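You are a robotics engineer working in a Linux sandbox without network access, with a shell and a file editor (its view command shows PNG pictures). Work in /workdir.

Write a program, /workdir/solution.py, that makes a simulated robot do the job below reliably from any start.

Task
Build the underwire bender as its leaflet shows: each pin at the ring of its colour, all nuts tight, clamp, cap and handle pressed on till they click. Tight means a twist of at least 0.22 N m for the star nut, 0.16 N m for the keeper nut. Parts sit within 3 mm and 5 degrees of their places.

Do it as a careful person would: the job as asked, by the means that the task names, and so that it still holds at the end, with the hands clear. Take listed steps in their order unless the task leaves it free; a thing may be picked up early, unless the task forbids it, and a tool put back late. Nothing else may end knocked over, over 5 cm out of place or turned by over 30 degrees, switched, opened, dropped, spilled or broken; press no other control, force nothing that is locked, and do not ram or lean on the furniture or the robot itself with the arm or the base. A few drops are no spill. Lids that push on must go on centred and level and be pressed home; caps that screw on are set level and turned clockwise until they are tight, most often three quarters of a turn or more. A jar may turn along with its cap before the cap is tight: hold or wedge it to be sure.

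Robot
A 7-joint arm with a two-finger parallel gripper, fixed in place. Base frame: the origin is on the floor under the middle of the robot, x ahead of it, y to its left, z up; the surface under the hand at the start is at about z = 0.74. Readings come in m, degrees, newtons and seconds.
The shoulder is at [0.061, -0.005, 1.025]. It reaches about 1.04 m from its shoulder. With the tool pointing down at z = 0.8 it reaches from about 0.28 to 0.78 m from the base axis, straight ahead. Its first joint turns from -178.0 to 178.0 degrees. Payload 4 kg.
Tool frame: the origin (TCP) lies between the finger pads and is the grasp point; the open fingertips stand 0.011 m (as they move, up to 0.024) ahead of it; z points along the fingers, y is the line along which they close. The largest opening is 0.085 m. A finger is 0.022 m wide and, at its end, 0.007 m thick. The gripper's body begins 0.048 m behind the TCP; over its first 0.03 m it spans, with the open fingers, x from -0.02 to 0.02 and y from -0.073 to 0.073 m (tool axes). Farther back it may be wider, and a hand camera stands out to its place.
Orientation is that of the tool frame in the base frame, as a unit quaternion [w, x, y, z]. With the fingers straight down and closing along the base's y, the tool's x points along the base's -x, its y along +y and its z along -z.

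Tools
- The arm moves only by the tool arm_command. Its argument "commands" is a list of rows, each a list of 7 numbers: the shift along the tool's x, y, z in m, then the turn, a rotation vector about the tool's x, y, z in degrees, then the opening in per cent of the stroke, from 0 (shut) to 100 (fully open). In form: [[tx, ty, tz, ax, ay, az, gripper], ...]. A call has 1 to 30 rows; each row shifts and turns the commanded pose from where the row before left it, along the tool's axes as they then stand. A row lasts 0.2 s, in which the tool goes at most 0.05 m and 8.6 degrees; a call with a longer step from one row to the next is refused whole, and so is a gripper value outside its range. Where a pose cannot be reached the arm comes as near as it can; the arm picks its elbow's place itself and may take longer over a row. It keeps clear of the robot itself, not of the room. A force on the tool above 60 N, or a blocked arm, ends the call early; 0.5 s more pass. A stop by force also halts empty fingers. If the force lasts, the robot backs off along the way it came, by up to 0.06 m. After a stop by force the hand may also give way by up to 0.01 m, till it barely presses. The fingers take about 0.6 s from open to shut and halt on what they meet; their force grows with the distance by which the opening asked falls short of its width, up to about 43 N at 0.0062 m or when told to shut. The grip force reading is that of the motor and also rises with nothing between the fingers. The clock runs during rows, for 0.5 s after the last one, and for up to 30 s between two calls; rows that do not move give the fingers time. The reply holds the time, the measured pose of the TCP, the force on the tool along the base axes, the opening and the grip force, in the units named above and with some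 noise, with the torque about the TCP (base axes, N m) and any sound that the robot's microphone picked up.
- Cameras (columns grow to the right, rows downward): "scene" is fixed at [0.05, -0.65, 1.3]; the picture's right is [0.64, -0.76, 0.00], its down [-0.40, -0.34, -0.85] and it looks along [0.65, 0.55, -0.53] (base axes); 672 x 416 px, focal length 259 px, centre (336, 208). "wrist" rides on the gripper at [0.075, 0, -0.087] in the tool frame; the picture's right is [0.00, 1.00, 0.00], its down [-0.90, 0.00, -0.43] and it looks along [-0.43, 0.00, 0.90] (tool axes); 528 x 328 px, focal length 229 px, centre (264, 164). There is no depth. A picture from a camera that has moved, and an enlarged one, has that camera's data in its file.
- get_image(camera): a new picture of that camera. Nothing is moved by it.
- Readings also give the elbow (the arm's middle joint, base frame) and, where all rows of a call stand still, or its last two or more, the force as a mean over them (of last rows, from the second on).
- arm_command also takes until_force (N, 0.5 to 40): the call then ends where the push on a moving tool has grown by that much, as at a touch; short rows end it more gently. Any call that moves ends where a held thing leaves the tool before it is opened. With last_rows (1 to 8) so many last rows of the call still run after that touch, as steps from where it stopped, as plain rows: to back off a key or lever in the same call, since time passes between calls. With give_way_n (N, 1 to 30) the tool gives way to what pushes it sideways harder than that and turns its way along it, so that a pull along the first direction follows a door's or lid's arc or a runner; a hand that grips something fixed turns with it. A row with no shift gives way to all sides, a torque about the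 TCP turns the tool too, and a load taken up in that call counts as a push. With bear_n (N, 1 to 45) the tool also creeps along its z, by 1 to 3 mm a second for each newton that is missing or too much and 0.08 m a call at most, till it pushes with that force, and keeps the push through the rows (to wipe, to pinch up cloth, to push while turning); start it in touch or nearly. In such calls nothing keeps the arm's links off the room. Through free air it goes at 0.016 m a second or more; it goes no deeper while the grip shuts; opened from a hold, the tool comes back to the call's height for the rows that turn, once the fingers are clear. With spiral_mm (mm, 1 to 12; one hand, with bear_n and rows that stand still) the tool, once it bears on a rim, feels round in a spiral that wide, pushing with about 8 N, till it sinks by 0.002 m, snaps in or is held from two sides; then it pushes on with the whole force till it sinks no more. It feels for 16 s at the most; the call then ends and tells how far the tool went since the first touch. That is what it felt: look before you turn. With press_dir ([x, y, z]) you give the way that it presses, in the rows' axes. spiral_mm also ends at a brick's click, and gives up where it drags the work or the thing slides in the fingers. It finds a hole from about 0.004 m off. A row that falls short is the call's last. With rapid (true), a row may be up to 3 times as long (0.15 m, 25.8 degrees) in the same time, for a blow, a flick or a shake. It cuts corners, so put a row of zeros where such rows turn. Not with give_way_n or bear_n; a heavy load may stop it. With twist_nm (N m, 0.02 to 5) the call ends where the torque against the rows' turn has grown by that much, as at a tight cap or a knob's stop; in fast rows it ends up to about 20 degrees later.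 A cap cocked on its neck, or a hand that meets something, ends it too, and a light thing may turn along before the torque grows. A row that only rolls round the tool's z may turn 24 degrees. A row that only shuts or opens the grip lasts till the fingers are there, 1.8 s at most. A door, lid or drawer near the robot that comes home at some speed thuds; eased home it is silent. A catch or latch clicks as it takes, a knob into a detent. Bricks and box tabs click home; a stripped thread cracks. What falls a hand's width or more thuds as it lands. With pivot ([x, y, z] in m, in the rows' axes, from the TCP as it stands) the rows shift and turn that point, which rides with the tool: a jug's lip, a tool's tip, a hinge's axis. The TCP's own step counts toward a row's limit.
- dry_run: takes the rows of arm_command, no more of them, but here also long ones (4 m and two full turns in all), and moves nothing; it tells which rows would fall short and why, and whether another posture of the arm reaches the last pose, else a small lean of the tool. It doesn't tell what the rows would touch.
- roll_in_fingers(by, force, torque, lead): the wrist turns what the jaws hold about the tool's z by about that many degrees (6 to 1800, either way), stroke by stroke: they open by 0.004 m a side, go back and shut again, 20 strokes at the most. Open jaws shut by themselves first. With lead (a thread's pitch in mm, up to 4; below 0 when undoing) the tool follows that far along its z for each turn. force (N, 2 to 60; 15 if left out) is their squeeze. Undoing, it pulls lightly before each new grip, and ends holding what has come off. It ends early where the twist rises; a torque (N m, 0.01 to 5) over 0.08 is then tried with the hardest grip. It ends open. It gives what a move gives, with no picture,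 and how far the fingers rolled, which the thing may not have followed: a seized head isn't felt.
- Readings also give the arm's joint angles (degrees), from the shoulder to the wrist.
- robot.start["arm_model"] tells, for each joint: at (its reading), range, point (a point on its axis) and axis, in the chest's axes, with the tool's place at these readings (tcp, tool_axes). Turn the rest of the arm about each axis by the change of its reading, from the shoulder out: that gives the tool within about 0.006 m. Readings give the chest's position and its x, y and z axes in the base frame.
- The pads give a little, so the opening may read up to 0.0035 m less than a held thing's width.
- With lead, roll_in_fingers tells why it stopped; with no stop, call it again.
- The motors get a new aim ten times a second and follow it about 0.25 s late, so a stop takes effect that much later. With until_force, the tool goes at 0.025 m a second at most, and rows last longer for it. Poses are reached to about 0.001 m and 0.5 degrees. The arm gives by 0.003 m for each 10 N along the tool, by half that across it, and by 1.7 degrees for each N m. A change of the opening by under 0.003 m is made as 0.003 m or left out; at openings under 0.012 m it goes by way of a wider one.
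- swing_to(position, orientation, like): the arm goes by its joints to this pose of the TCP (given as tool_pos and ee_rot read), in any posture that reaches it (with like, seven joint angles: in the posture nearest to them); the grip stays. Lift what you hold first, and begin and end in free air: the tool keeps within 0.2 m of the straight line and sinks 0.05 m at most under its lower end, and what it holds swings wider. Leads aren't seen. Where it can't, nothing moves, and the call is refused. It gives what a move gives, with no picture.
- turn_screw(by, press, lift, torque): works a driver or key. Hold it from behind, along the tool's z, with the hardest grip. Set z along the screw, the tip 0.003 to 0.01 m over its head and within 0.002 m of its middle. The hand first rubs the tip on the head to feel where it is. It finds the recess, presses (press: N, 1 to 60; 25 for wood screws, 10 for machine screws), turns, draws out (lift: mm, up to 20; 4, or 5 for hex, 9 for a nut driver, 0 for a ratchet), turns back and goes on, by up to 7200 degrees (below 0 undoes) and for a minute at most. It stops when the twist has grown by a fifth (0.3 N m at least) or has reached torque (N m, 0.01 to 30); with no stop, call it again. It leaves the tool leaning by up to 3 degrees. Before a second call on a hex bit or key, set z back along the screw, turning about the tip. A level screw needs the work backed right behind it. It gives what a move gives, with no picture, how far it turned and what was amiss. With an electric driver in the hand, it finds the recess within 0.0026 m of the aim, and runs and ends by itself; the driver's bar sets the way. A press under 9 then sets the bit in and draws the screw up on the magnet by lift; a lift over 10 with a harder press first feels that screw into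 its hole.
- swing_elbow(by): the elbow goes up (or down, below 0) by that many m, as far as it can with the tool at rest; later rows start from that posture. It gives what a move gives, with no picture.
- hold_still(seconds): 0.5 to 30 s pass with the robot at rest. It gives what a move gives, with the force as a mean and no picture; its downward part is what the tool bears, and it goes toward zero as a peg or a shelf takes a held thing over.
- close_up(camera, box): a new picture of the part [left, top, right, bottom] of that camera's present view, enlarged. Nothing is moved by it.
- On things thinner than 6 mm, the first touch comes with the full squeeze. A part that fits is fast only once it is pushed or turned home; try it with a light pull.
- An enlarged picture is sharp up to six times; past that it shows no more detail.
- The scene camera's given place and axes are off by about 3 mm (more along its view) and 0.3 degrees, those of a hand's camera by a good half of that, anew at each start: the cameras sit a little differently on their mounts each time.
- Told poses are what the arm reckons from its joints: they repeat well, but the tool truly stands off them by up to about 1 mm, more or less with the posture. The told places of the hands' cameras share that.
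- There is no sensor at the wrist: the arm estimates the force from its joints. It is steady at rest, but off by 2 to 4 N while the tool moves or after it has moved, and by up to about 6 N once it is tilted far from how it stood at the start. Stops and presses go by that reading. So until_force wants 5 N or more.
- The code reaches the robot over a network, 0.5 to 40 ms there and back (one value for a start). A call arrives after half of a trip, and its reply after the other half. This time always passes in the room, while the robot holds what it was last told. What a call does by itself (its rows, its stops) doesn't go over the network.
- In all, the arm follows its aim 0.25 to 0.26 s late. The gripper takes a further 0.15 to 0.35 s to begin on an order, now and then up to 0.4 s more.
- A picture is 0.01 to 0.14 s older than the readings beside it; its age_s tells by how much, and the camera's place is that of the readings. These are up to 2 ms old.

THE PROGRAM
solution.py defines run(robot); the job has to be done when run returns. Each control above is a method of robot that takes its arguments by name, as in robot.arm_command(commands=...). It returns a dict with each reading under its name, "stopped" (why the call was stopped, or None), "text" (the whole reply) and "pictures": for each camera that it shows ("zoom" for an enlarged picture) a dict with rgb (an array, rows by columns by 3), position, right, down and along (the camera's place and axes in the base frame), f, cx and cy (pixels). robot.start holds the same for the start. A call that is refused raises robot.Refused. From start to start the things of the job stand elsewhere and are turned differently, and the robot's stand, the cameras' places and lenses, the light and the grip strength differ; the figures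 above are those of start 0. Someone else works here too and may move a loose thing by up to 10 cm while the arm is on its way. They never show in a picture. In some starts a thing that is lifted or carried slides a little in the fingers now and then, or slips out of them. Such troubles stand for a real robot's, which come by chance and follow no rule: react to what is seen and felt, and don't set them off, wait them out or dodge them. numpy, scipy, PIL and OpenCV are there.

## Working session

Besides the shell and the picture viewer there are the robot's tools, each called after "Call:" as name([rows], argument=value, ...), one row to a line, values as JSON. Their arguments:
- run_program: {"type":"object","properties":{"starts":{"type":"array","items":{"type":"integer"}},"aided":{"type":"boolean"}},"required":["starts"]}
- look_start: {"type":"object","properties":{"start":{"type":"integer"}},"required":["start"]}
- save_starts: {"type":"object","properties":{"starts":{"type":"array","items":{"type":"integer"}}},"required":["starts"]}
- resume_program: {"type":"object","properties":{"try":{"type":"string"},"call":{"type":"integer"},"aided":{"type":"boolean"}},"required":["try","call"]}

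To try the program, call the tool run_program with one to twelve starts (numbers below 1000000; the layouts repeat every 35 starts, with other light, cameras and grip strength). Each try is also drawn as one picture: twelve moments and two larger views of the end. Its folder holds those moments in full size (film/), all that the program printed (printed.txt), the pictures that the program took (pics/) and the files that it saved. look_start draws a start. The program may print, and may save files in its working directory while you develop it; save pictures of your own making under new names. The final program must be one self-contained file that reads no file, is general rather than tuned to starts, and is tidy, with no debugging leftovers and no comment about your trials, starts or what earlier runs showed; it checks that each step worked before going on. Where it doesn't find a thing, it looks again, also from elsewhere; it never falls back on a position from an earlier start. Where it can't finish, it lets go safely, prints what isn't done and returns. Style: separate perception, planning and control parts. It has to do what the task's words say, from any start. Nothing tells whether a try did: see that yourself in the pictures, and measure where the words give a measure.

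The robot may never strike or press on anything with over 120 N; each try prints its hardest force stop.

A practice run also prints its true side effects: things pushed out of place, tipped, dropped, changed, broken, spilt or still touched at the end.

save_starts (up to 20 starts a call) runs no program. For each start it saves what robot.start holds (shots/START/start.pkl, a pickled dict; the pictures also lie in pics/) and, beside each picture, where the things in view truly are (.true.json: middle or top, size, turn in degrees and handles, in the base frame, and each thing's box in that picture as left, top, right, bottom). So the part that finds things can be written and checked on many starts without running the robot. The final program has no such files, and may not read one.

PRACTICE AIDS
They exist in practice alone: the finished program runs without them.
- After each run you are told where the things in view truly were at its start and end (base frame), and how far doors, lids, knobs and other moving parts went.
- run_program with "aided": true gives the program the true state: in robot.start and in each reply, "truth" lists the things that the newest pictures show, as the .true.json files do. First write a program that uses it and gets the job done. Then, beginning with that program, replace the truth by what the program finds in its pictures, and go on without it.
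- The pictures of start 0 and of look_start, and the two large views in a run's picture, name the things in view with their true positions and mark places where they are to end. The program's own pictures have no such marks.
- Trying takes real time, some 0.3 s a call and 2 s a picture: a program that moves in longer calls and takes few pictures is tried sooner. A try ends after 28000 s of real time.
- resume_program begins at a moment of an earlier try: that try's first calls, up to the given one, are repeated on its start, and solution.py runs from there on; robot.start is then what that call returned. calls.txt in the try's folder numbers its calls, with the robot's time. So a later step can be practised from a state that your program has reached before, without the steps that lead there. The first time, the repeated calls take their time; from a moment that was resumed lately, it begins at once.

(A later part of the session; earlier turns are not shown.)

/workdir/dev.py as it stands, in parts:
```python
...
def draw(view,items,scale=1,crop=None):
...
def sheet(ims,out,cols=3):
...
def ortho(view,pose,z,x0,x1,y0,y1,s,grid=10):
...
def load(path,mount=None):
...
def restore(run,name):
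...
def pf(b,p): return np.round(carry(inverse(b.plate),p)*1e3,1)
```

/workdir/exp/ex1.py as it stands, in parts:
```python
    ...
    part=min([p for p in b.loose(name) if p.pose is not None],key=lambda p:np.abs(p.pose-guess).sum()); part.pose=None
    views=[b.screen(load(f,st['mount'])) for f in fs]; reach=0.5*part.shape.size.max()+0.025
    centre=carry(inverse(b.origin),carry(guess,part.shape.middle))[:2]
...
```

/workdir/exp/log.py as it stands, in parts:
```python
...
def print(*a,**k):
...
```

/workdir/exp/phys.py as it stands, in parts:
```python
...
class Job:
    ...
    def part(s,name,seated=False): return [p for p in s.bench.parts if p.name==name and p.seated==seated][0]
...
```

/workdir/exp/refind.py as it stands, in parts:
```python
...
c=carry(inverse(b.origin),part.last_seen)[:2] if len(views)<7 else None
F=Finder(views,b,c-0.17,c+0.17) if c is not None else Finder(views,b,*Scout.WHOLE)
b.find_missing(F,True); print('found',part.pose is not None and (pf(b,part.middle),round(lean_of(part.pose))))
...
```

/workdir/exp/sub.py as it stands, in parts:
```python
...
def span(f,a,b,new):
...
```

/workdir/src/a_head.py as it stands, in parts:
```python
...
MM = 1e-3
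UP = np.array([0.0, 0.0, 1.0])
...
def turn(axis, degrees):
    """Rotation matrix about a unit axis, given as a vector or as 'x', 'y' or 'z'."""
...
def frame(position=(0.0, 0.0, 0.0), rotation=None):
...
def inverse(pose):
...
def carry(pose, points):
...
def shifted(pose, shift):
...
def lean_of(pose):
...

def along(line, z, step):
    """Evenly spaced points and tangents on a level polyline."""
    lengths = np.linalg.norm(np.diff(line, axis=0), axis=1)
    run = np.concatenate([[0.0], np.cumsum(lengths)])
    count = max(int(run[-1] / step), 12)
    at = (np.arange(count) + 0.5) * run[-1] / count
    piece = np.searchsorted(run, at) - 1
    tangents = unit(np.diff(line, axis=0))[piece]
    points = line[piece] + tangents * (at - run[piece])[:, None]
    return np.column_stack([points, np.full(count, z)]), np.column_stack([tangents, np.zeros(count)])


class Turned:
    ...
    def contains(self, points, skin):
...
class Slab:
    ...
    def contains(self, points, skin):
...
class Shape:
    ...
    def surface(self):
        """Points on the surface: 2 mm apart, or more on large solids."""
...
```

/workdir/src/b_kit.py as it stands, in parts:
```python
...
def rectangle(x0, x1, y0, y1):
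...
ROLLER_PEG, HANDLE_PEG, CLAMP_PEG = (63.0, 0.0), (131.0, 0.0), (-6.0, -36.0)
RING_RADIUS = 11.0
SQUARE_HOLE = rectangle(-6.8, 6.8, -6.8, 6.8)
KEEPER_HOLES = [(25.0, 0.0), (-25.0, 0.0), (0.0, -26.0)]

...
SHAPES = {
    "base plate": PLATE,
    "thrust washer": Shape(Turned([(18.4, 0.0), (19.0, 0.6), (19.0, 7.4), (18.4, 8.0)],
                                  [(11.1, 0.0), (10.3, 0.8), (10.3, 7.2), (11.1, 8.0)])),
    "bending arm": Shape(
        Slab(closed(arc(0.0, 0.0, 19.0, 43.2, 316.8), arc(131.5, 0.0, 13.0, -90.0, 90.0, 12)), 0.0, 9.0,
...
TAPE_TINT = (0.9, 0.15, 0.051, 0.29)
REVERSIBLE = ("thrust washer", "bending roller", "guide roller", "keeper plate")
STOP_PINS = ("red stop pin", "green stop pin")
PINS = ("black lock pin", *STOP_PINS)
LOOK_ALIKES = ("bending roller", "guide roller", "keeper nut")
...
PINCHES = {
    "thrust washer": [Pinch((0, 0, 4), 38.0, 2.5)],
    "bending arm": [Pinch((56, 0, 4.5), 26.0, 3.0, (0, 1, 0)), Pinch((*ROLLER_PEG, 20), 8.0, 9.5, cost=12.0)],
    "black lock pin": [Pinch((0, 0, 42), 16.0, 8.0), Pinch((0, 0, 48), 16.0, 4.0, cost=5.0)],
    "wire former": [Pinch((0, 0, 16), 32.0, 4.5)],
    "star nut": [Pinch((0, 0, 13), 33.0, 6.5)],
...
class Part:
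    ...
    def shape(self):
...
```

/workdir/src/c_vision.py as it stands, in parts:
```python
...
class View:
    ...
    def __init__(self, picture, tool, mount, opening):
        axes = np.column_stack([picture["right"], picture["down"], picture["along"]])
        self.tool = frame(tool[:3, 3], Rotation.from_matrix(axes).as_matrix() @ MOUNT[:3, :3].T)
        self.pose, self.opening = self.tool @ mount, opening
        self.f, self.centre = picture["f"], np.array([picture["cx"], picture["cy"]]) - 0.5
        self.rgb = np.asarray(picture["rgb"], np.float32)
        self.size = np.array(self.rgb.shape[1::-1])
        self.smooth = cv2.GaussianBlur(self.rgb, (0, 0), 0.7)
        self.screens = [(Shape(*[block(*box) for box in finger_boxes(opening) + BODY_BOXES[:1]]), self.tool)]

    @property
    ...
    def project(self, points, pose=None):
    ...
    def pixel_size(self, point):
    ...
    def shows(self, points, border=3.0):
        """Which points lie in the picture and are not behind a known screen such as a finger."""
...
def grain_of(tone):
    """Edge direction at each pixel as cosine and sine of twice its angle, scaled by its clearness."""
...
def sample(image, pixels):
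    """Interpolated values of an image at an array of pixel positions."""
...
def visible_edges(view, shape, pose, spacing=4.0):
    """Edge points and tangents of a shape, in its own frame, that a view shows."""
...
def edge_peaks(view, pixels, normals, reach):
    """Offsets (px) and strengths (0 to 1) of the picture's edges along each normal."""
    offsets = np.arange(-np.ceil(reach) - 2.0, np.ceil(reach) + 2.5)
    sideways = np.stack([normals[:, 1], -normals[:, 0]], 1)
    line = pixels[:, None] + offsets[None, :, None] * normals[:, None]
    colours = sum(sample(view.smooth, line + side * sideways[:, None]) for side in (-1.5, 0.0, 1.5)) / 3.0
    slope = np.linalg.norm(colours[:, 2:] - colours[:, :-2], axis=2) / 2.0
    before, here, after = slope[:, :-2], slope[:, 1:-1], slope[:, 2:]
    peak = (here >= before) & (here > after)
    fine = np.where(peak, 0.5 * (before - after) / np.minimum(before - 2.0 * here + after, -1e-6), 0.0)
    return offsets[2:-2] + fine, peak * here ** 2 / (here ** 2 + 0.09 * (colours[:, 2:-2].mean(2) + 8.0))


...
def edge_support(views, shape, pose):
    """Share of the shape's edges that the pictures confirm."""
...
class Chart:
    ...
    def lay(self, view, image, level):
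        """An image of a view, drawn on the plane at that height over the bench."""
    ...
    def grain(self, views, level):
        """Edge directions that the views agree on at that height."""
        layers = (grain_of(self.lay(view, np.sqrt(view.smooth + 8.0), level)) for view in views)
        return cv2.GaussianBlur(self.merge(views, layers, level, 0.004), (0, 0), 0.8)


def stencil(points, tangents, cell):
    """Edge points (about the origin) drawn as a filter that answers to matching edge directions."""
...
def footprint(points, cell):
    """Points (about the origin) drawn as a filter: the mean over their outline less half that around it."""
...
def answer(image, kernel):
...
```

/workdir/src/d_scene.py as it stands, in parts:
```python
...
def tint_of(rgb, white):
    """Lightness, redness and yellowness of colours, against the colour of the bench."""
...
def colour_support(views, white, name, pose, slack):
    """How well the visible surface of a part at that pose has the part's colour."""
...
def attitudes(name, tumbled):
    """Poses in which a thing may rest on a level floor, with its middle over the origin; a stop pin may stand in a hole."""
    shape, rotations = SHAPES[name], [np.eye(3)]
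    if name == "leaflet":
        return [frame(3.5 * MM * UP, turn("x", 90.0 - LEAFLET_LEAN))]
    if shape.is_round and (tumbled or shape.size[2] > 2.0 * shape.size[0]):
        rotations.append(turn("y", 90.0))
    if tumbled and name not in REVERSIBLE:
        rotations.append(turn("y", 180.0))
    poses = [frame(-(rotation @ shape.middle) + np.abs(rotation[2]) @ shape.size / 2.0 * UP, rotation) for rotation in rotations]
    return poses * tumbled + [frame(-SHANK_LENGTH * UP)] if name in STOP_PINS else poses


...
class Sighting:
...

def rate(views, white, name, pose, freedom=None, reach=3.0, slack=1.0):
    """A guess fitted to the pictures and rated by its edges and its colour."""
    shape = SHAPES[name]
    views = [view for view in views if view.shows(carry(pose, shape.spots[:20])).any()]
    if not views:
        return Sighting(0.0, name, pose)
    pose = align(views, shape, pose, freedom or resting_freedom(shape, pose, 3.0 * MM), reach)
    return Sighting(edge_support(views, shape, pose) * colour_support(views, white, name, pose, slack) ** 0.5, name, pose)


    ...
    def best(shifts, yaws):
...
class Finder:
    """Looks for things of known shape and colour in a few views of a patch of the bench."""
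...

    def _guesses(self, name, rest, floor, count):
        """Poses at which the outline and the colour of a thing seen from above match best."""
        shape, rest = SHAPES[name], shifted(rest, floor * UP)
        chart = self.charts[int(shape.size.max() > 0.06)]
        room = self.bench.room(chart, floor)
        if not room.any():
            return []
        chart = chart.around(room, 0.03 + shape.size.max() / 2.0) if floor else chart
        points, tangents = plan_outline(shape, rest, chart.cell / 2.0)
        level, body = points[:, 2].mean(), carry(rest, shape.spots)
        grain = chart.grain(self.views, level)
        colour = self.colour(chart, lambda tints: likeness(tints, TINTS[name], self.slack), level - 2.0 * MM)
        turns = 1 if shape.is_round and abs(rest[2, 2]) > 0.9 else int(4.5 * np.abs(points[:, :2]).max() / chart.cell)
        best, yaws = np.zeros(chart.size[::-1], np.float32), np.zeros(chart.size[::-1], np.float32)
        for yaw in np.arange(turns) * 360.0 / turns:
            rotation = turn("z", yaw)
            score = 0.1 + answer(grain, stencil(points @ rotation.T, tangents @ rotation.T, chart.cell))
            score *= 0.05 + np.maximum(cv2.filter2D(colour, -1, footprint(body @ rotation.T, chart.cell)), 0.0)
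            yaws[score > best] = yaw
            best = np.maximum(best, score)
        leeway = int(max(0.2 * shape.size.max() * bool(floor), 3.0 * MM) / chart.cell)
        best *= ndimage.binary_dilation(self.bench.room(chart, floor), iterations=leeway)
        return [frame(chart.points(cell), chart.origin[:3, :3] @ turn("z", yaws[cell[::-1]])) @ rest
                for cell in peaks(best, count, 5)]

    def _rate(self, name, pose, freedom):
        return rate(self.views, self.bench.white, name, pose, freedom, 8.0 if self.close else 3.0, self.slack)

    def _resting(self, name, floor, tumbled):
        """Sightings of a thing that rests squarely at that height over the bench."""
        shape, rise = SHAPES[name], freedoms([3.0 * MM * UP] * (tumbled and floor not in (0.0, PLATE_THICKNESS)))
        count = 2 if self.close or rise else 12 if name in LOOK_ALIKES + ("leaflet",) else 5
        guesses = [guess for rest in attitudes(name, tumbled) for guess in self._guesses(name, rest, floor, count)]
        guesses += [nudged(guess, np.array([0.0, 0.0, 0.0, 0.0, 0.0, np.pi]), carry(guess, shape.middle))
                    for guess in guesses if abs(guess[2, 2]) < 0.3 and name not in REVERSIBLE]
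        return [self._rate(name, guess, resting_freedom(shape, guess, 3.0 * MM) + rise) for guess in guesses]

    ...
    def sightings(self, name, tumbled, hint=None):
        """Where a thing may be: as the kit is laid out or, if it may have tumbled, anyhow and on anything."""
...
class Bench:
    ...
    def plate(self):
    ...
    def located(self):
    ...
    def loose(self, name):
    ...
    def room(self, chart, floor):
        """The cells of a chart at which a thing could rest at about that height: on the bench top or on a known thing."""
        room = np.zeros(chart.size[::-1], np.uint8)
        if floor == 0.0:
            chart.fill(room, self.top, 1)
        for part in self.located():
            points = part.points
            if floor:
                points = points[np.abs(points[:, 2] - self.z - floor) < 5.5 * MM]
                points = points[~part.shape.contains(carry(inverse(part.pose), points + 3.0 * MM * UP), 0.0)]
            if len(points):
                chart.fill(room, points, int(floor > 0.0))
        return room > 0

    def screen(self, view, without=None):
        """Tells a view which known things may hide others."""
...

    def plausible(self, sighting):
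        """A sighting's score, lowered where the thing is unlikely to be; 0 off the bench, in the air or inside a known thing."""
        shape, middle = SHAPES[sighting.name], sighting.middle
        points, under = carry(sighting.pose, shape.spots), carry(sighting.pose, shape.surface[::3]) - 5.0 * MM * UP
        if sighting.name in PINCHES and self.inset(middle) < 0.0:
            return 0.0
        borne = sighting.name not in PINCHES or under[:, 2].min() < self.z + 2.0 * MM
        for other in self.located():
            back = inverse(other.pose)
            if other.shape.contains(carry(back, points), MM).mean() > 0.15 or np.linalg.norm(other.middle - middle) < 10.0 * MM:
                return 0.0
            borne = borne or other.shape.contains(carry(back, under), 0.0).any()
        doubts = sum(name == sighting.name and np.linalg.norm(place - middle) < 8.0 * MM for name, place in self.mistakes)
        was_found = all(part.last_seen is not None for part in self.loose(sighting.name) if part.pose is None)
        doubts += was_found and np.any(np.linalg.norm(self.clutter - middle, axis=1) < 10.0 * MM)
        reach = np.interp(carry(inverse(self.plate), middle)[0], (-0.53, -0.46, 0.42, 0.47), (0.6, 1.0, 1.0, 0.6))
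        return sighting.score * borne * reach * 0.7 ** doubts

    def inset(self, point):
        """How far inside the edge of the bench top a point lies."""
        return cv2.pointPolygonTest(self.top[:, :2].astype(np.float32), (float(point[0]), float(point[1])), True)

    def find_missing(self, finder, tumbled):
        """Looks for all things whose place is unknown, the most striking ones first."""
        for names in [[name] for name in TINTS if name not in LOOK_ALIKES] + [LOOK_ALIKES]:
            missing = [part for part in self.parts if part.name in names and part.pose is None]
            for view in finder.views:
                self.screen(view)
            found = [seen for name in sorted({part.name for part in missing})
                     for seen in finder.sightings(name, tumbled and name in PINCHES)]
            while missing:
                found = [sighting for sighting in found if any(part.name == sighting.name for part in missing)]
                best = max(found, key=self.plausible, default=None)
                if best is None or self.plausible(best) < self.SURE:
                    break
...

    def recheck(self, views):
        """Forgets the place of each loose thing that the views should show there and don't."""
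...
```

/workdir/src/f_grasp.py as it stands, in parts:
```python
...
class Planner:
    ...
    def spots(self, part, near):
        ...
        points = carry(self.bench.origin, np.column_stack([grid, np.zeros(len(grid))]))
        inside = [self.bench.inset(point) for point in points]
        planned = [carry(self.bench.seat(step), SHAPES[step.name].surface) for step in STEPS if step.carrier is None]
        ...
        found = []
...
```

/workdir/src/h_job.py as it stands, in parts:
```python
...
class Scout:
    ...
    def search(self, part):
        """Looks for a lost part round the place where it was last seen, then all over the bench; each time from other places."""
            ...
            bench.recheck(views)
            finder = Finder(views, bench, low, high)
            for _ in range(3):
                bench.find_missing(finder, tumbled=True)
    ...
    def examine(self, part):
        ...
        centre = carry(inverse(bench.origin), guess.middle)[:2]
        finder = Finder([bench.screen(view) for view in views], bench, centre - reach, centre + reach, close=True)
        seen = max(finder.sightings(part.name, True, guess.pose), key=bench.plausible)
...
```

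View /workdir/v/a.png

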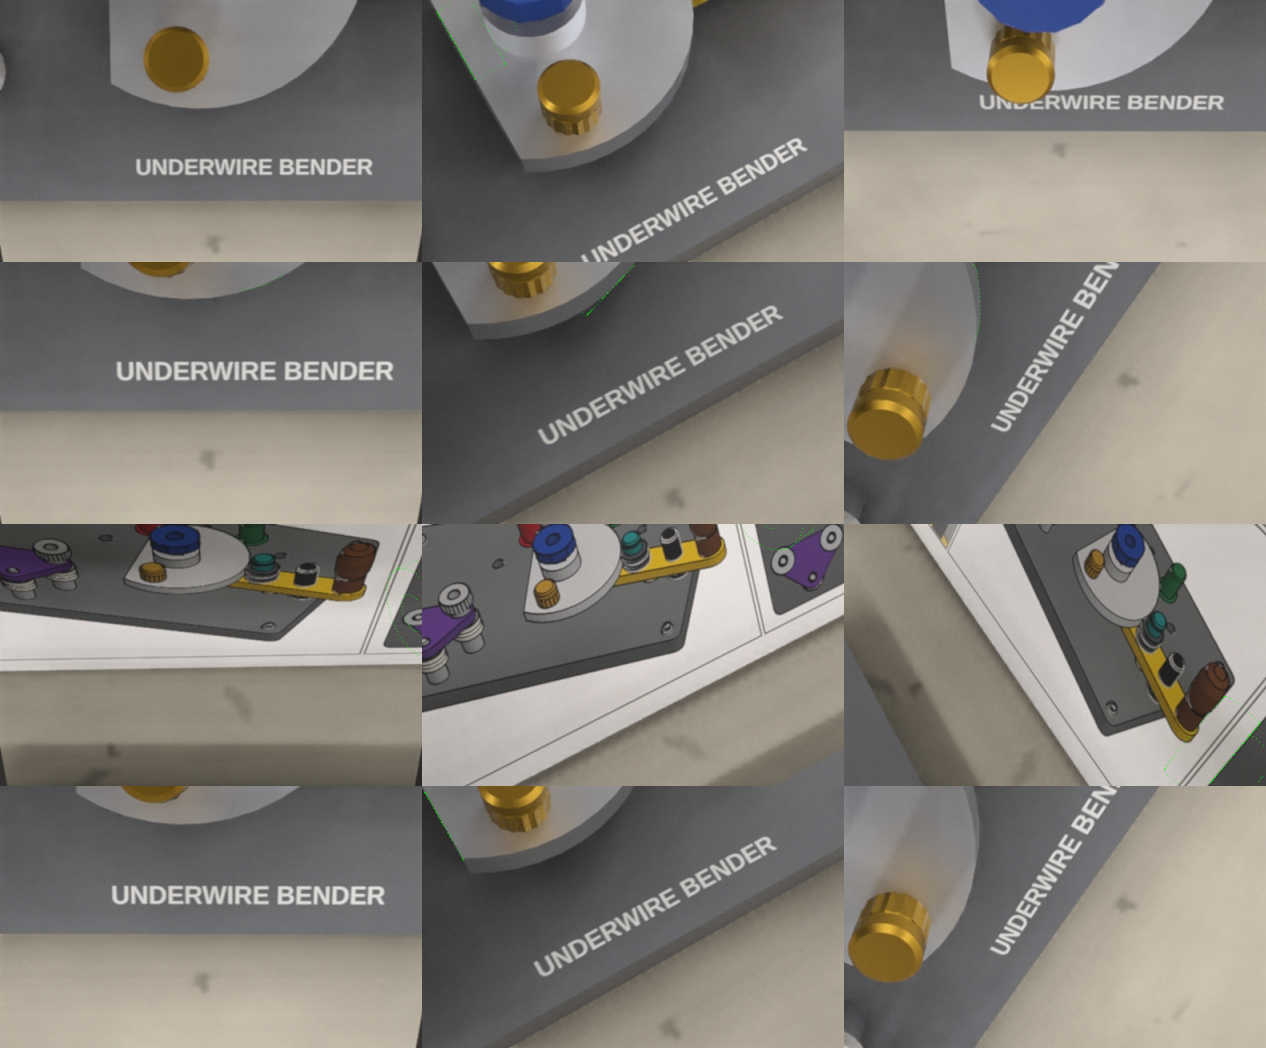

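```bash
cd /workdir && cat > exp/e1.py <<'EOF'
from exp.sub import *
sub('d','''        return rate(self.views, self.bench.white, name, pose, freedom, 8.0 if self.close else 3.0, self.slack)
''','''        """A fitted guess; it counts in full only if it is well in sight in more than one view."""
        seen = rate(self.views, self.bench.white, name, pose, freedom, 8.0 if self.close else 3.0, self.slack)
        spots = carry(seen.pose, SHAPES[name].spots[:40])
        seen.score *= min(sum(view.shows(spots).mean() for view in self.views) / 1.5, 1.0)
        return seen
''')
span('d','    def plausible(self, sighting):','    def inset(','''    def _bears(self, sighting):
        """Whether a part touches the bench or the plate, or else is balanced on other things."""
        under = carry(sighting.pose, SHAPES[sighting.name].surface[::3]) - 5.0 * MM * UP
        feet = np.vstack([under[other.shape.contains(carry(inverse(other.pose), under), 0.0)]
                          for other in self.located() if other.name != "leaflet"])
        if under[:, 2].min() < self.z + 2.0 * MM or np.any(feet[:, 2] < self.plate[2, 3]):
            return True
        return len(feet) > 0 and inset(cv2.convexHull(feet[:, :2].astype(np.float32))[:, 0], sighting.middle) > -4.0 * MM

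    def plausible(self, sighting):
        """A sighting's score, lowered where the thing is unlikely to be; 0 off the bench, in the air or inside a known thing."""
        middle, points = sighting.middle, carry(sighting.pose, SHAPES[sighting.name].spots)
        if sighting.name in PINCHES and (inset(self.top, middle) < 0.0 or not self._bears(sighting)):
            return 0.0
        for other in self.located():
            inside = other.shape.contains(carry(inverse(other.pose), points), MM)
            if inside.mean() > 0.15 or np.linalg.norm(other.middle - middle) < 10.0 * MM:
                return 0.0
        local = carry(inverse(self.plate), middle)
        doubts = sum(name == sighting.name and np.linalg.norm(place - middle) < 8.0 * MM for name, place in self.mistakes)
        was_found = all(part.last_seen is not None for part in self.loose(sighting.name) if part.pose is None)
        doubts += was_found and np.any(np.linalg.norm(self.clutter - middle, axis=1) < 10.0 * MM)
        doubts += sighting.name in LOOK_ALIKES and inset(LETTERING, local) > -10.0 * MM
        return sighting.score * np.interp(local[0], (-0.53, -0.46, 0.42, 0.47), (0.6, 1.0, 1.0, 0.6)) * 0.7 ** doubts

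''')
span('d','    def inset(self, point):','    def find_missing(','')
sub('f','self.bench.inset(point)','inset(self.bench.top, point)')
sub('a','''def along(line, z, step):''','''def inset(outline, point):
    """How far inside a level outline a point lies."""
    return cv2.pointPolygonTest(outline[:, :2].astype(np.float32), (float(point[0]), float(point[1])), True)


def along(line, z, step):''')
sub('b','''RING_RADIUS = 11.0
''','''RING_RADIUS = 11.0
LETTERING = rectangle(-12.0, 62.0, -77.0, -69.0) * MM
''')
sub('d','''        for part in self.located():
            points = part.points
            if floor:
                points''','''        for part in self.located():
            points = part.points
            if floor and part.name == "leaflet":
                continue
            if floor:
                points''')
EOF
python3 -m exp.e1; grep -n "\.inset\|inset(" src/*.py exp/*.py | grep -v e1.py
cat > exp/o1.py <<'EOF'
from dev import *
b,st=restore('029_start77','exam143'); v=load('runs/029_start77/v144_exam_keeper_nut.pkl',st['mount'])
v2=load('runs/029_start77/v139_search.pkl',st['mount'])
sheet([ortho(v,b.plate,0,-40,90,-90,-40,6)],'v/a.png',1)
EOF
python3 -m exp.o1
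```

```text
src/a_head.py:104:def inset(outline, point):
src/d_scene.py:317:        return len(feet) > 0 and inset(cv2.convexHull(feet[:, :2].astype(np.float32))[:, 0], sighting.middle) > -4.0 * MM
src/d_scene.py:322:        if sighting.name in PINCHES and (inset(self.top, middle) < 0.0 or not self._bears(sighting)):
src/d_scene.py:332:        doubts += sighting.name in LOOK_ALIKES and inset(LETTERING, local) > -10.0 * MM
src/f_grasp.py:223:        inside = [inset(self.bench.top, point) for point in points]
exp/mc.py:28:    if pose is None or B.inset(pose[:3,3])<0.005: continue
```

View /workdir/v/a.png

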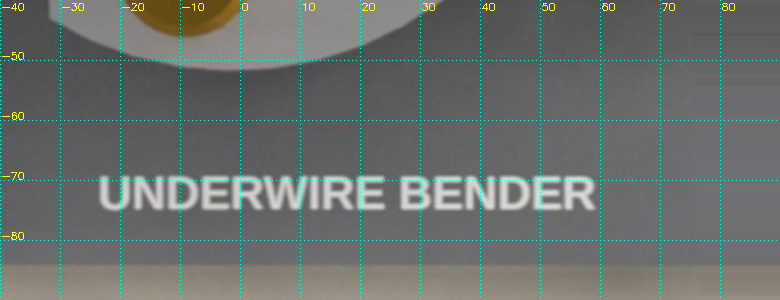

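```bash
cd /workdir && sed -i 's/rectangle(-12.0, 62.0, -77.0, -69.0)/rectangle(-24.0, 59.0, -75.0, -69.0)/' src/b_kit.py && sed -i 's/B.inset(pose\[:3,3\])/inset(B.top,pose[:3,3])/' exp/mc.py && export OMP_NUM_THREADS=1 OPENBLAS_NUM_THREADS=1 && (python3 -m exp.ex1 029_start77 143 155 199 249 219 231 260 > /tmp/a.txt & (python3 -m exp.refind 029_start77 138 5 keeper_nut; python3 -m exp.refind 029_start77 188 11 keeper_nut search174; python3 -m exp.refind 029_start71 99 5 guide_roller) > /tmp/b.txt 2>&1; wait); cat /tmp/a.txt /tmp/b.txt
```

```text
143 keeper nut 0.40 0.40 [-27.2  -9.5  40.5] 85
155 keeper nut 0.25 0.25 [ 14.3 -49.   43.2] 90
199 keeper nut 0.32 0.32 [-78.4 143.2  -5.1] 120
249 keeper nut 0.23 0.23 [  2.7 -41.4  50.4] 89
219 keeper nut 0.49 0.49 [-27.    5.8  32.2] 78
231 keeper nut 0.24 0.24 [-64.6 146.4  -9.1] 119
260 keeper nut 0.42 0.42 [-19.  -88.2 -10.2] 75
lost ['keeper nut']
found (array([-85.3,  95.7,  12. ]), 87)
0.31 0.31 [-85.3  95.7  12. ] lean 87
0.31 0.31 [-85.3  95.7  12. ] lean 87
0.30 0.30 [ 52.9 145.2  -3.9] lean 96
0.29 0.29 [48.2  1.6 39.1] lean 90
true  [(array([-124.1,  -40.1,   49.3]), 0)]
13 s
lost ['keeper nut']
found (array([ 3.8, 40.9, 38. ]), 93)
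0.40 0.40 [ 3.8 40.9 38. ] lean 93
0.36 0.36 [-0.  41.3 38.7] lean 93
0.36 0.36 [-0.  41.3 38.7] lean 93
0.30 0.30 [ 4.3 30.8 39.4] lean 0
true  [(array([-124.1,  -40.1,   49.3]), 0)]
20 s
lost ['guide roller']
found (array([180.9, 131.1,  -5.7]), 92)
0.41 0.41 [180.9 131.1  -5.7] lean 92
0.41 0.41 [180.9 131.1  -5.7] lean 91
0.41 0.41 [180.9 131.1  -5.7] lean 91
0.32 0.32 [180.9 132.8  -8.9] lean 0
true  [(array([-124.8,  -37.7,   24.1]), 0), (array([181. , 132.6,  -4.9]), 90), (array([-74.8, -37.7,  24.1]), 0)]
10 s
```

```bash
cd /workdir && python3 -m exp.ex1 029_start77 143 219 260 && cp v/a.png v/b.png && python3 -m exp.show2 "029_start77/v(139|14[0-3]|18[9]|19[0-2])_" 3 0.8
```

```text
143 keeper nut 0.40 0.40 [-27.2  -9.5  40.5] 85
219 keeper nut 0.49 0.49 [-27.    5.8  32.2] 78
260 keeper nut 0.42 0.42 [-19.  -88.2 -10.2] 75
9
```

View /workdir/v/b.png

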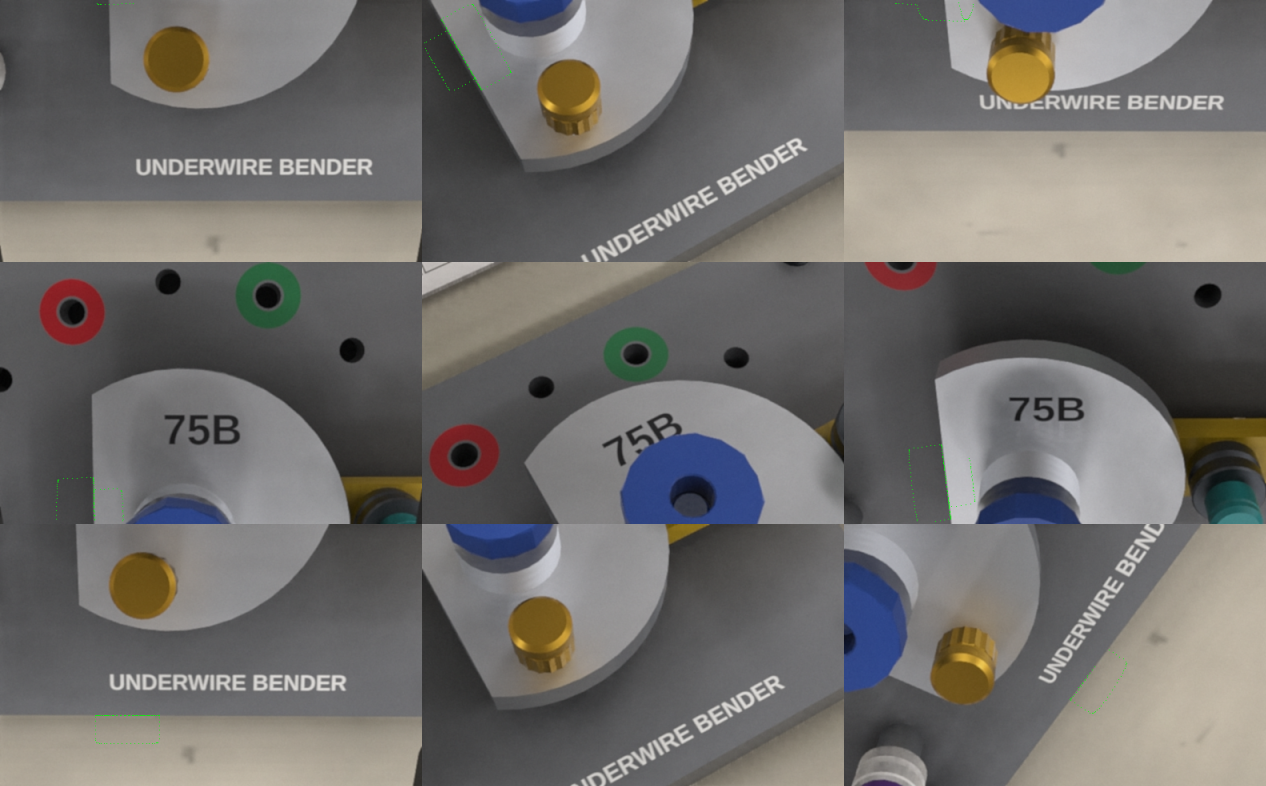

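View /workdir/v/a.png

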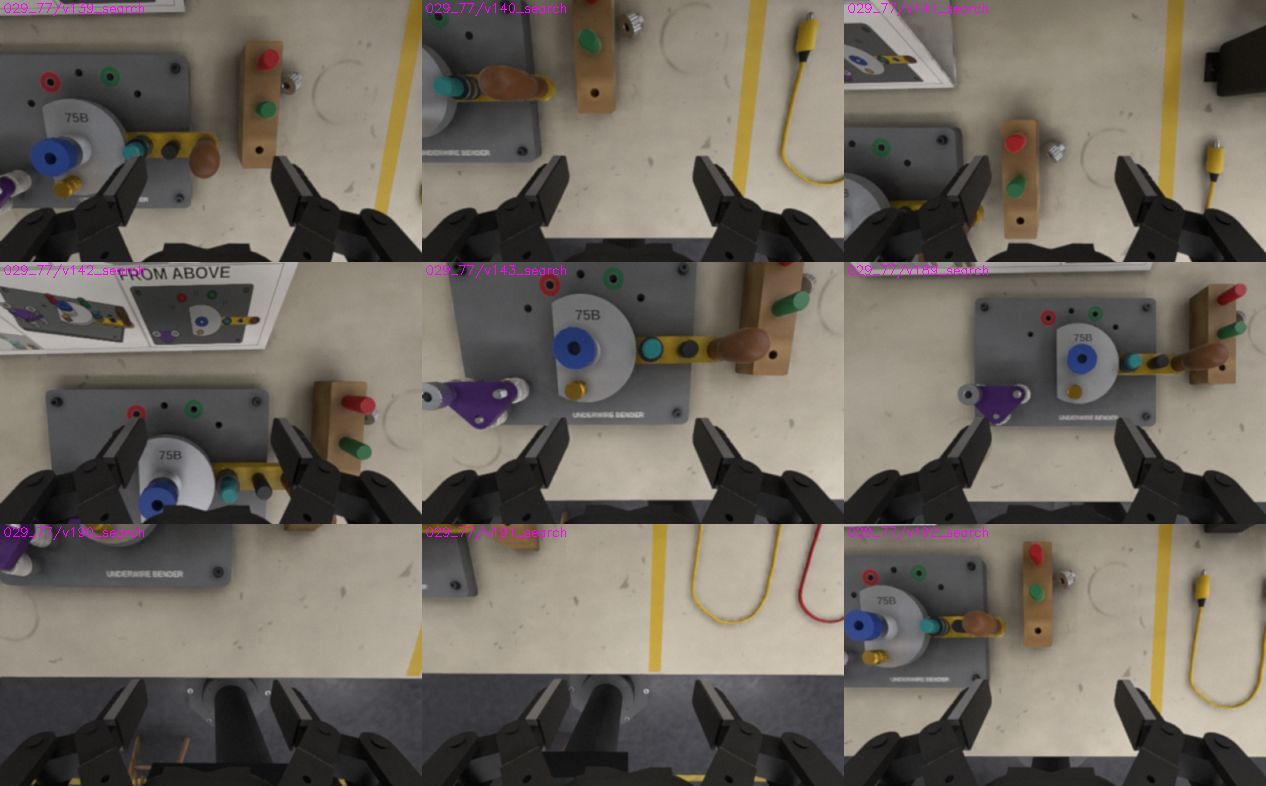

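```bash
cd /workdir && cat > exp/e1.py <<'EOF'
from exp.sub import *
sub('c','''        self.smooth = cv2.GaussianBlur(self.rgb, (0, 0), 0.7)
''','''        self.smooth = cv2.GaussianBlur(self.rgb, (0, 0), 0.7)
        self.novelty = np.ones(self.rgb.shape[:2], np.float32)      # 0 where an edge is accounted for
''')
sub('c','''    return offsets[2:-2] + fine, peak * here ** 2 / (here ** 2 + 0.09 * (colours[:, 2:-2].mean(2) + 8.0))
''','''    strength = here ** 2 / (here ** 2 + 0.09 * (colours[:, 2:-2].mean(2) + 8.0))
    return offsets[2:-2] + fine, peak * strength * sample(view.novelty, line[:, 2:-2])
''')
sub('c','''        layers = (grain_of(self.lay(view, np.sqrt(view.smooth + 8.0), level)) for view in views)
''','''        layers = (grain_of(self.lay(view, np.sqrt(view.smooth + 8.0), level)) * self.lay(view, view.novelty, level)[..., None]
                  for view in views)
''')
sub('d','''        doubts += sighting.name in LOOK_ALIKES and inset(LETTERING, local) > -10.0 * MM
        return sighting.score * np.interp(local[0], (-0.53, -0.46, 0.42, 0.47), (0.6, 1.0, 1.0, 0.6)) * 0.7 ** doubts
''','''        reach = np.interp(carry(inverse(self.plate), middle)[0], (-0.53, -0.46, 0.42, 0.47), (0.6, 1.0, 1.0, 0.6))
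        return sighting.score * reach * 0.7 ** doubts
''')
sub('d','''        local = carry(inverse(self.plate), middle)
''','')
sub('d','''    def _bears(self, sighting):''','''    def account_for(self, view):
        """Tells a view which of its edges belong to known things, so that they do not pass for those of a lost one."""
        self.screen(view)
        known = np.zeros(view.novelty.shape, np.uint8)
        for part in self.located():
            points = carry(part.pose, visible_edges(view, part.shape, part.pose, 2.5)[0])
            if part is self.base:
                points = np.vstack([points, carry(part.pose, LETTERING)])
            for pixel, point in zip(np.round(view.project(points)).astype(int).tolist(), points):
                cv2.circle(known, pixel, int(max(1.0 * MM / view.pixel_size(point), 1.0) + 0.5), 1, -1)
        view.novelty = 1.0 - 0.85 * known.astype(np.float32)
        return view

    def _bears(self, sighting):''')
sub('b','''LETTERING = rectangle(-24.0, 59.0, -75.0, -69.0) * MM
''','''LETTERING = np.mgrid[-24:60, -75:-68, 0:1].reshape(3, -1).T * MM
''')
sub('h','''            finder = Finder(views, bench, low, high)
''','''            finder = Finder([bench.account_for(view) for view in views], bench, low, high)
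''')
sub('h','''Finder([bench.screen(view) for view in views], bench, centre - reach''','''Finder([bench.account_for(view) for view in views], bench, centre - reach''')
sub('d','''    if tumbled and name not in REVERSIBLE:
        rotations.append(turn("y", 180.0))
    poses = [frame(-(rotation @ shape.middle) + np.abs(rotation[2]) @ shape.size / 2.0 * UP, rotation) for rotation in rotations]
''','''    if tumbled and name not in REVERSIBLE:
        rotations += [turn("y", lean) for lean in (180.0, *TIPPED_LEANS.get(name, ()))]
    poses = [frame(-(rotation @ shape.middle), rotation) for rotation in rotations]
    poses = [shifted(pose, (0.2 * MM - carry(pose, shape.surface)[:, 2].min()) * UP) for pose in poses]
''')
sub('b','''STOP_PINS = (''','''TIPPED_LEANS = {"keeper nut": (64.0,), "star nut": (45.0,)}     # stepped parts may also rest on two rims
STOP_PINS = (''')
EOF
python3 -m exp.e1; sed -i 's/views=\[b.screen(load/views=[b.account_for(load/' exp/ex1.py; sed -i 's/^F=Finder(views,b,c-0.17/views=[b.account_for(v) for v in views]\nF=Finder(views,b,c-0.17/' exp/refind.py
export OMP_NUM_THREADS=1 OPENBLAS_NUM_THREADS=1 && (python3 -m exp.ex1 029_start77 143 155 199 249 219 231 260 > /tmp/a.txt 2>&1 & (python3 -m exp.refind 029_start77 138 5 keeper_nut; python3 -m exp.refind 029_start77 188 11 keeper_nut search174; python3 -m exp.refind 029_start71 99 5 guide_roller) > /tmp/b.txt 2>&1; wait); cat /tmp/a.txt /tmp/b.txt
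```

```text
143 keeper nut 0.12 0.12 [ -5.7 -89.    2.6] 78
155 keeper nut 0.14 0.14 [ 23.4 -18.6  42.4] 87
199 keeper nut 0.32 0.32 [-72.8 144.5  -7.8] 118
249 keeper nut 0.13 0.13 [ 22.7 -18.7  40.5] 87
219 keeper nut 0.23 0.23 [ 5.6 21.8 34.2] 63
231 keeper nut 0.22 0.22 [-93.2 145.9  -9.8] 118
260 keeper nut 0.15 0.15 [-57.2 -37.7  15.5] 140
lost ['keeper nut']
found (array([ 52.3, 146.2,  -8.4]), 112)
0.32 0.32 [ 52.3 146.2  -8.4] lean 112
0.31 0.31 [ 12.4 144.8  -7.7] lean 111
0.27 0.27 [  9.8 143.3  -4.6] lean 95
0.27 0.27 [ 53.4 144.9  -3. ] lean 95
true  [(array([-124.1,  -40.1,   49.3]), 0)]
16 s
lost ['keeper nut']
found (array([ 2. , 29.3, 39.6]), 90)
0.32 0.32 [ 2.  29.3 39.6] lean 90
0.32 0.32 [ 2.  29.3 39.6] lean 90
0.31 0.31 [ 2.3 29.1 44.1] lean 93
0.30 0.30 [ 224.5 -196.    -4.6] lean 67
true  [(array([-124.1,  -40.1,   49.3]), 0)]
24 s
lost ['guide roller']
found (array([180.9, 131. ,  -5.6]), 91)
0.40 0.40 [180.9 131.   -5.6] lean 91
0.40 0.40 [180.9 131.   -5.6] lean 91
0.35 0.35 [179.7 136.4  -7. ] lean 54
0.28 0.28 [179.9 135.7  -8.8] lean 0
true  [(array([-124.8,  -37.7,   24.1]), 0), (array([181. , 132.6,  -4.9]), 90), (array([-74.8, -37.7,  24.1]), 0)]
9 s
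```

```bash
cd /workdir && cat > exp/o1.py <<'EOF'
from dev import *
b,st=restore('029_start77','search138'); name='keeper nut'; sh=SHAPES[name]
views=[b.account_for(load(f,st['mount'])) for f in sorted(glob.glob('runs/029_start77/v*.pkl')) if 138<int(f.split('/')[-1][1:4])<=143]
res=[]
for rest in attitudes(name,True):
  for yaw in range(0,360,20):
    g=frame(np.array([0.637,-0.035,b.z]),turn('z',yaw))@rest
    s=rate(views,b.white,name,g); res.append((s.score,edge_support(views,sh,s.pose),colour_support(views,b.white,name,s.pose,1.0),colour_support(views,b.white,name,s.pose,2.0),lean_of(s.pose),yaw,s))
res.sort(key=lambda r:-r[0])
for r in res[:5]: print(np.array(r[:6]),pf(b,r[6].middle),b.plausible(r[6]))
s=res[0][6]; ims=[]
for v in views[:3]:
    u=v.project(s.middle).astype(int)*8; im=draw(v,[(sh,s.pose)],8); ims.append(im[max(u[1]-170,0):u[1]+170,max(u[0]-200,0):u[0]+200])
    P=carry(s.pose,sh.spots); T=tint_of(sample(v.smooth,v.project(P)),b.white); print(np.percentile(T,[10,50,90],axis=0).round(3).tolist())
sheet(ims,'v/a.png',3)
c=carry(inverse(b.origin),s.middle)[:2]
F=Finder(views,b,c-0.17,c+0.17)
for rest in attitudes(name,True): print(round(lean_of(rest)),[pf(b,carry(g,sh.middle))[:2].round().tolist() for g in F._guesses(name,rest,0.0,12)])
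EOF
python3 -m exp.o1
```

```text
[  0.33   0.67   0.24   0.41  65.68 120.  ] [226.4  68.6  -4.9] 0.33124023306239314
[  0.33   0.66   0.24   0.4   64.91 140.  ] [225.8  68.8  -4.9] 0.32715367747556495
[  0.32   0.65   0.24   0.41  64.57 100.  ] [226.6  68.1  -5.2] 0.3184708124819719
[  0.31   0.49   0.4    0.59  79.91 260.  ] [225.   66.3  -7.3] 0.3078956714891187
[  0.31   0.52   0.34   0.54  65.56 220.  ] [224.   67.1  -4.1] 0.3071748527407583
[[0.623, -0.015, -0.045], [0.72, 0.024, 0.035], [0.956, 0.048, 0.075]]
[[0.593, -0.02, -0.055], [0.681, 0.024, 0.036], [0.992, 0.051, 0.098]]
[[0.696, -0.02, -0.057], [0.876, -0.009, -0.032], [1.031, 0.017, 0.026]]
0 [[229.0, 67.0], [110.0, -55.0], [83.0, 94.0], [106.0, 203.0], [64.0, 94.0], [91.0, 143.0], [107.0, 160.0], [110.0, 179.0], [110.0, 67.0], [82.0, -82.0], [70.0, -82.0], [110.0, -32.0]]
90 [[65.0, 139.0], [89.0, -82.0], [112.0, -58.0], [88.0, 95.0], [71.0, 94.0], [67.0, -82.0], [100.0, 97.0], [112.0, 71.0], [232.0, 70.0], [115.0, 173.0], [109.0, 155.0], [115.0, 212.0]]
180 [[230.0, 68.0], [110.0, -59.0], [59.0, 142.0], [86.0, 94.0], [59.0, 94.0], [109.0, 164.0], [104.0, 145.0], [107.0, 197.0], [106.0, 92.0], [110.0, 73.0], [88.0, 143.0], [110.0, -41.0]]
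64 [[100.0, 94.0], [110.0, 82.0], [110.0, -68.0], [68.0, 142.0], [100.0, -82.0], [74.0, 95.0], [97.0, 142.0], [110.0, 61.0], [76.0, -82.0], [110.0, -49.0], [232.0, 62.0], [110.0, 170.0]]
```

View /workdir/v/a.png

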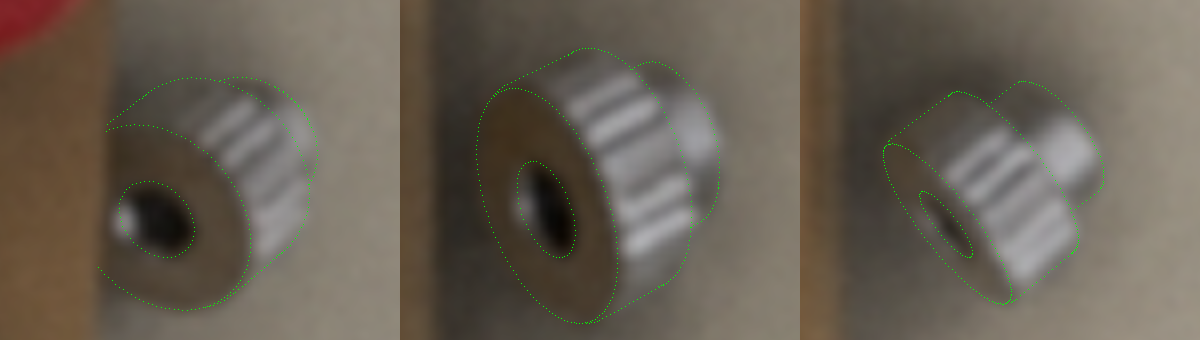

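```bash
cd /workdir && cat > exp/e1.py <<'EOF'
from exp.sub import *
sub('d','''def rate(views, white, name, pose, freedom=None, reach=3.0, slack=1.0):
    """A guess fitted to the pictures and rated by its edges and its colour."""
''','''def rate(views, white, name, pose, freedom=None, reach=3.0, slack=1.0):
    """A guess fitted to the pictures and rated by its edges and its colour; bright metal on its side may mirror any colour."""
''')
sub('d','''    return Sighting(edge_support(views, shape, pose) * colour_support(views, white, name, pose, slack) ** 0.5, name, pose)
''','''    mirrored = MIRRORING.get(name, 0.0) * (abs(pose[2, 2]) < 0.9)
    colour = mirrored + (1.0 - mirrored) * colour_support(views, white, name, pose, slack)
    return Sighting(edge_support(views, shape, pose) * colour ** 0.5, name, pose)
''')
sub('b','''REVERSIBLE = (''','''MIRRORING = {"keeper nut": 0.3, "thrust washer": 0.1, "wire clamp": 0.1}
REVERSIBLE = (''')
sub('d','''    def _guesses(self, name, rest, floor, count):
        """Poses at which the outline and the colour of a thing seen from above match best."""''','''    def _guesses(self, name, rest, floor, count, tumbled):
        """Poses at which the outline and the colour of a thing seen from above match best; if it tumbled, the outline counts more."""''')
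sub('d','''            score = 0.1 + answer(grain, stencil(points @ rotation.T, tangents @ rotation.T, chart.cell))
            score *= 0.05 + np.maximum(cv2.filter2D(colour, -1, footprint(body @ rotation.T, chart.cell)), 0.0)
''','''            outline = answer(grain, stencil(points @ rotation.T, tangents @ rotation.T, chart.cell))
            patch = np.maximum(cv2.filter2D(colour, -1, footprint(body @ rotation.T, chart.cell)), 0.0)
            score = (0.02 + outline) * (0.15 + patch) if tumbled else (0.1 + outline) * (0.05 + patch)
''')
sub('d','self._guesses(name, rest, floor, count)]','self._guesses(name, rest, floor, count, tumbled)]')
EOF
python3 -m exp.e1; cat > exp/refall.py <<'EOF'
from dev import *
import re
cases=[]
for lg in sorted(glob.glob('runs/0[2-9]*/log.txt')):
    run=lg.split('/')[1]
    if int(run[:3])<25: continue
    names=[m for m in re.findall(r'  search ([a-z ]+?) (?:\[|False)',open(lg).read())]
    sts=sorted(glob.glob(f'runs/{run}/state_search*.pkl'))
    if len(names)!=len(sts): continue
    for n,s in zip(names,sts):
        c=int(s[-7:-4])
        if run=='029_start77' and c>150: continue
        cases.append((run,c,n))
if len(sys.argv)>2: cases=[c for c in cases if re.search(sys.argv[2],'%s %d %s'%c)]
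k=int(sys.argv[1])
for run,first,name in (cases[k::2] if k<2 else cases):
    b,st=restore(run,'search%03d'%first); b.mistakes=[]
    fs=sorted(glob.glob(f'runs/{run}/v*.pkl')); allv=[f for f in fs if first<int(f.split('/')[-1][1:4])<=first+5]
    if len(allv)<5 or not all('search' in f for f in allv): continue
    views=[load(f,st['mount']) for f in allv]
    lost=[p for p in b.loose(name) if p.pose is None]
    if not lost or lost[0].last_seen is None: continue
    part=lost[0]; t0=time.time(); b.recheck(views)
    T={}
    for v in views:
        t=v.truth; t=(t['things'] if isinstance(t,dict) else t) or []
        for x in t:
            if x['name']==name and not any(np.linalg.norm(p.middle-x['centre'])<0.008 for p in b.located() if p.name==name): T[0]=x
    if run=='029_start77' and first==138: T[0]=dict(centre=np.array([0.637,-0.035,0.751]),tilt=65)
    c=carry(inverse(b.origin),part.last_seen)[:2]
    F=Finder([b.account_for(v) for v in views],b,c-0.17,c+0.17)
    S=sorted(((b.plausible(s),s) for s in F.sightings(name,True)),key=lambda t:-t[0])
    near=lambda s: T and np.linalg.norm(s.middle-T[0]['centre'])<0.012
    good=[(p,s) for p,s in S if near(s)][:1]; bad=[(p,s) for p,s in S if not near(s)][:1]
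    print(run[2:],first,name,'| true',T and (pf(b,np.array(T[0]['centre'])).round().tolist(),T[0]['tilt']),'|',['%.2f e%.0f l%.0f'%(p,np.linalg.norm(s.middle-T[0]['centre'])*1e3,lean_of(s.pose)) for p,s in good],'| other',['%.2f %s'%(p,pf(b,s.middle).round()) for p,s in bad],'%.0fs'%(time.time()-t0),flush=True)
EOF
export OMP_NUM_THREADS=1 OPENBLAS_NUM_THREADS=1; (python3 -m exp.refall 0 > /tmp/a.txt 2>&1 & python3 -m exp.refall 1 > /tmp/b.txt 2>&1; wait); sort /tmp/a.txt /tmp/b.txt
```

```text
Still running in the background as job /tmp/bash_jobs.1000/9097c8dedce5 (pid 8334).
```

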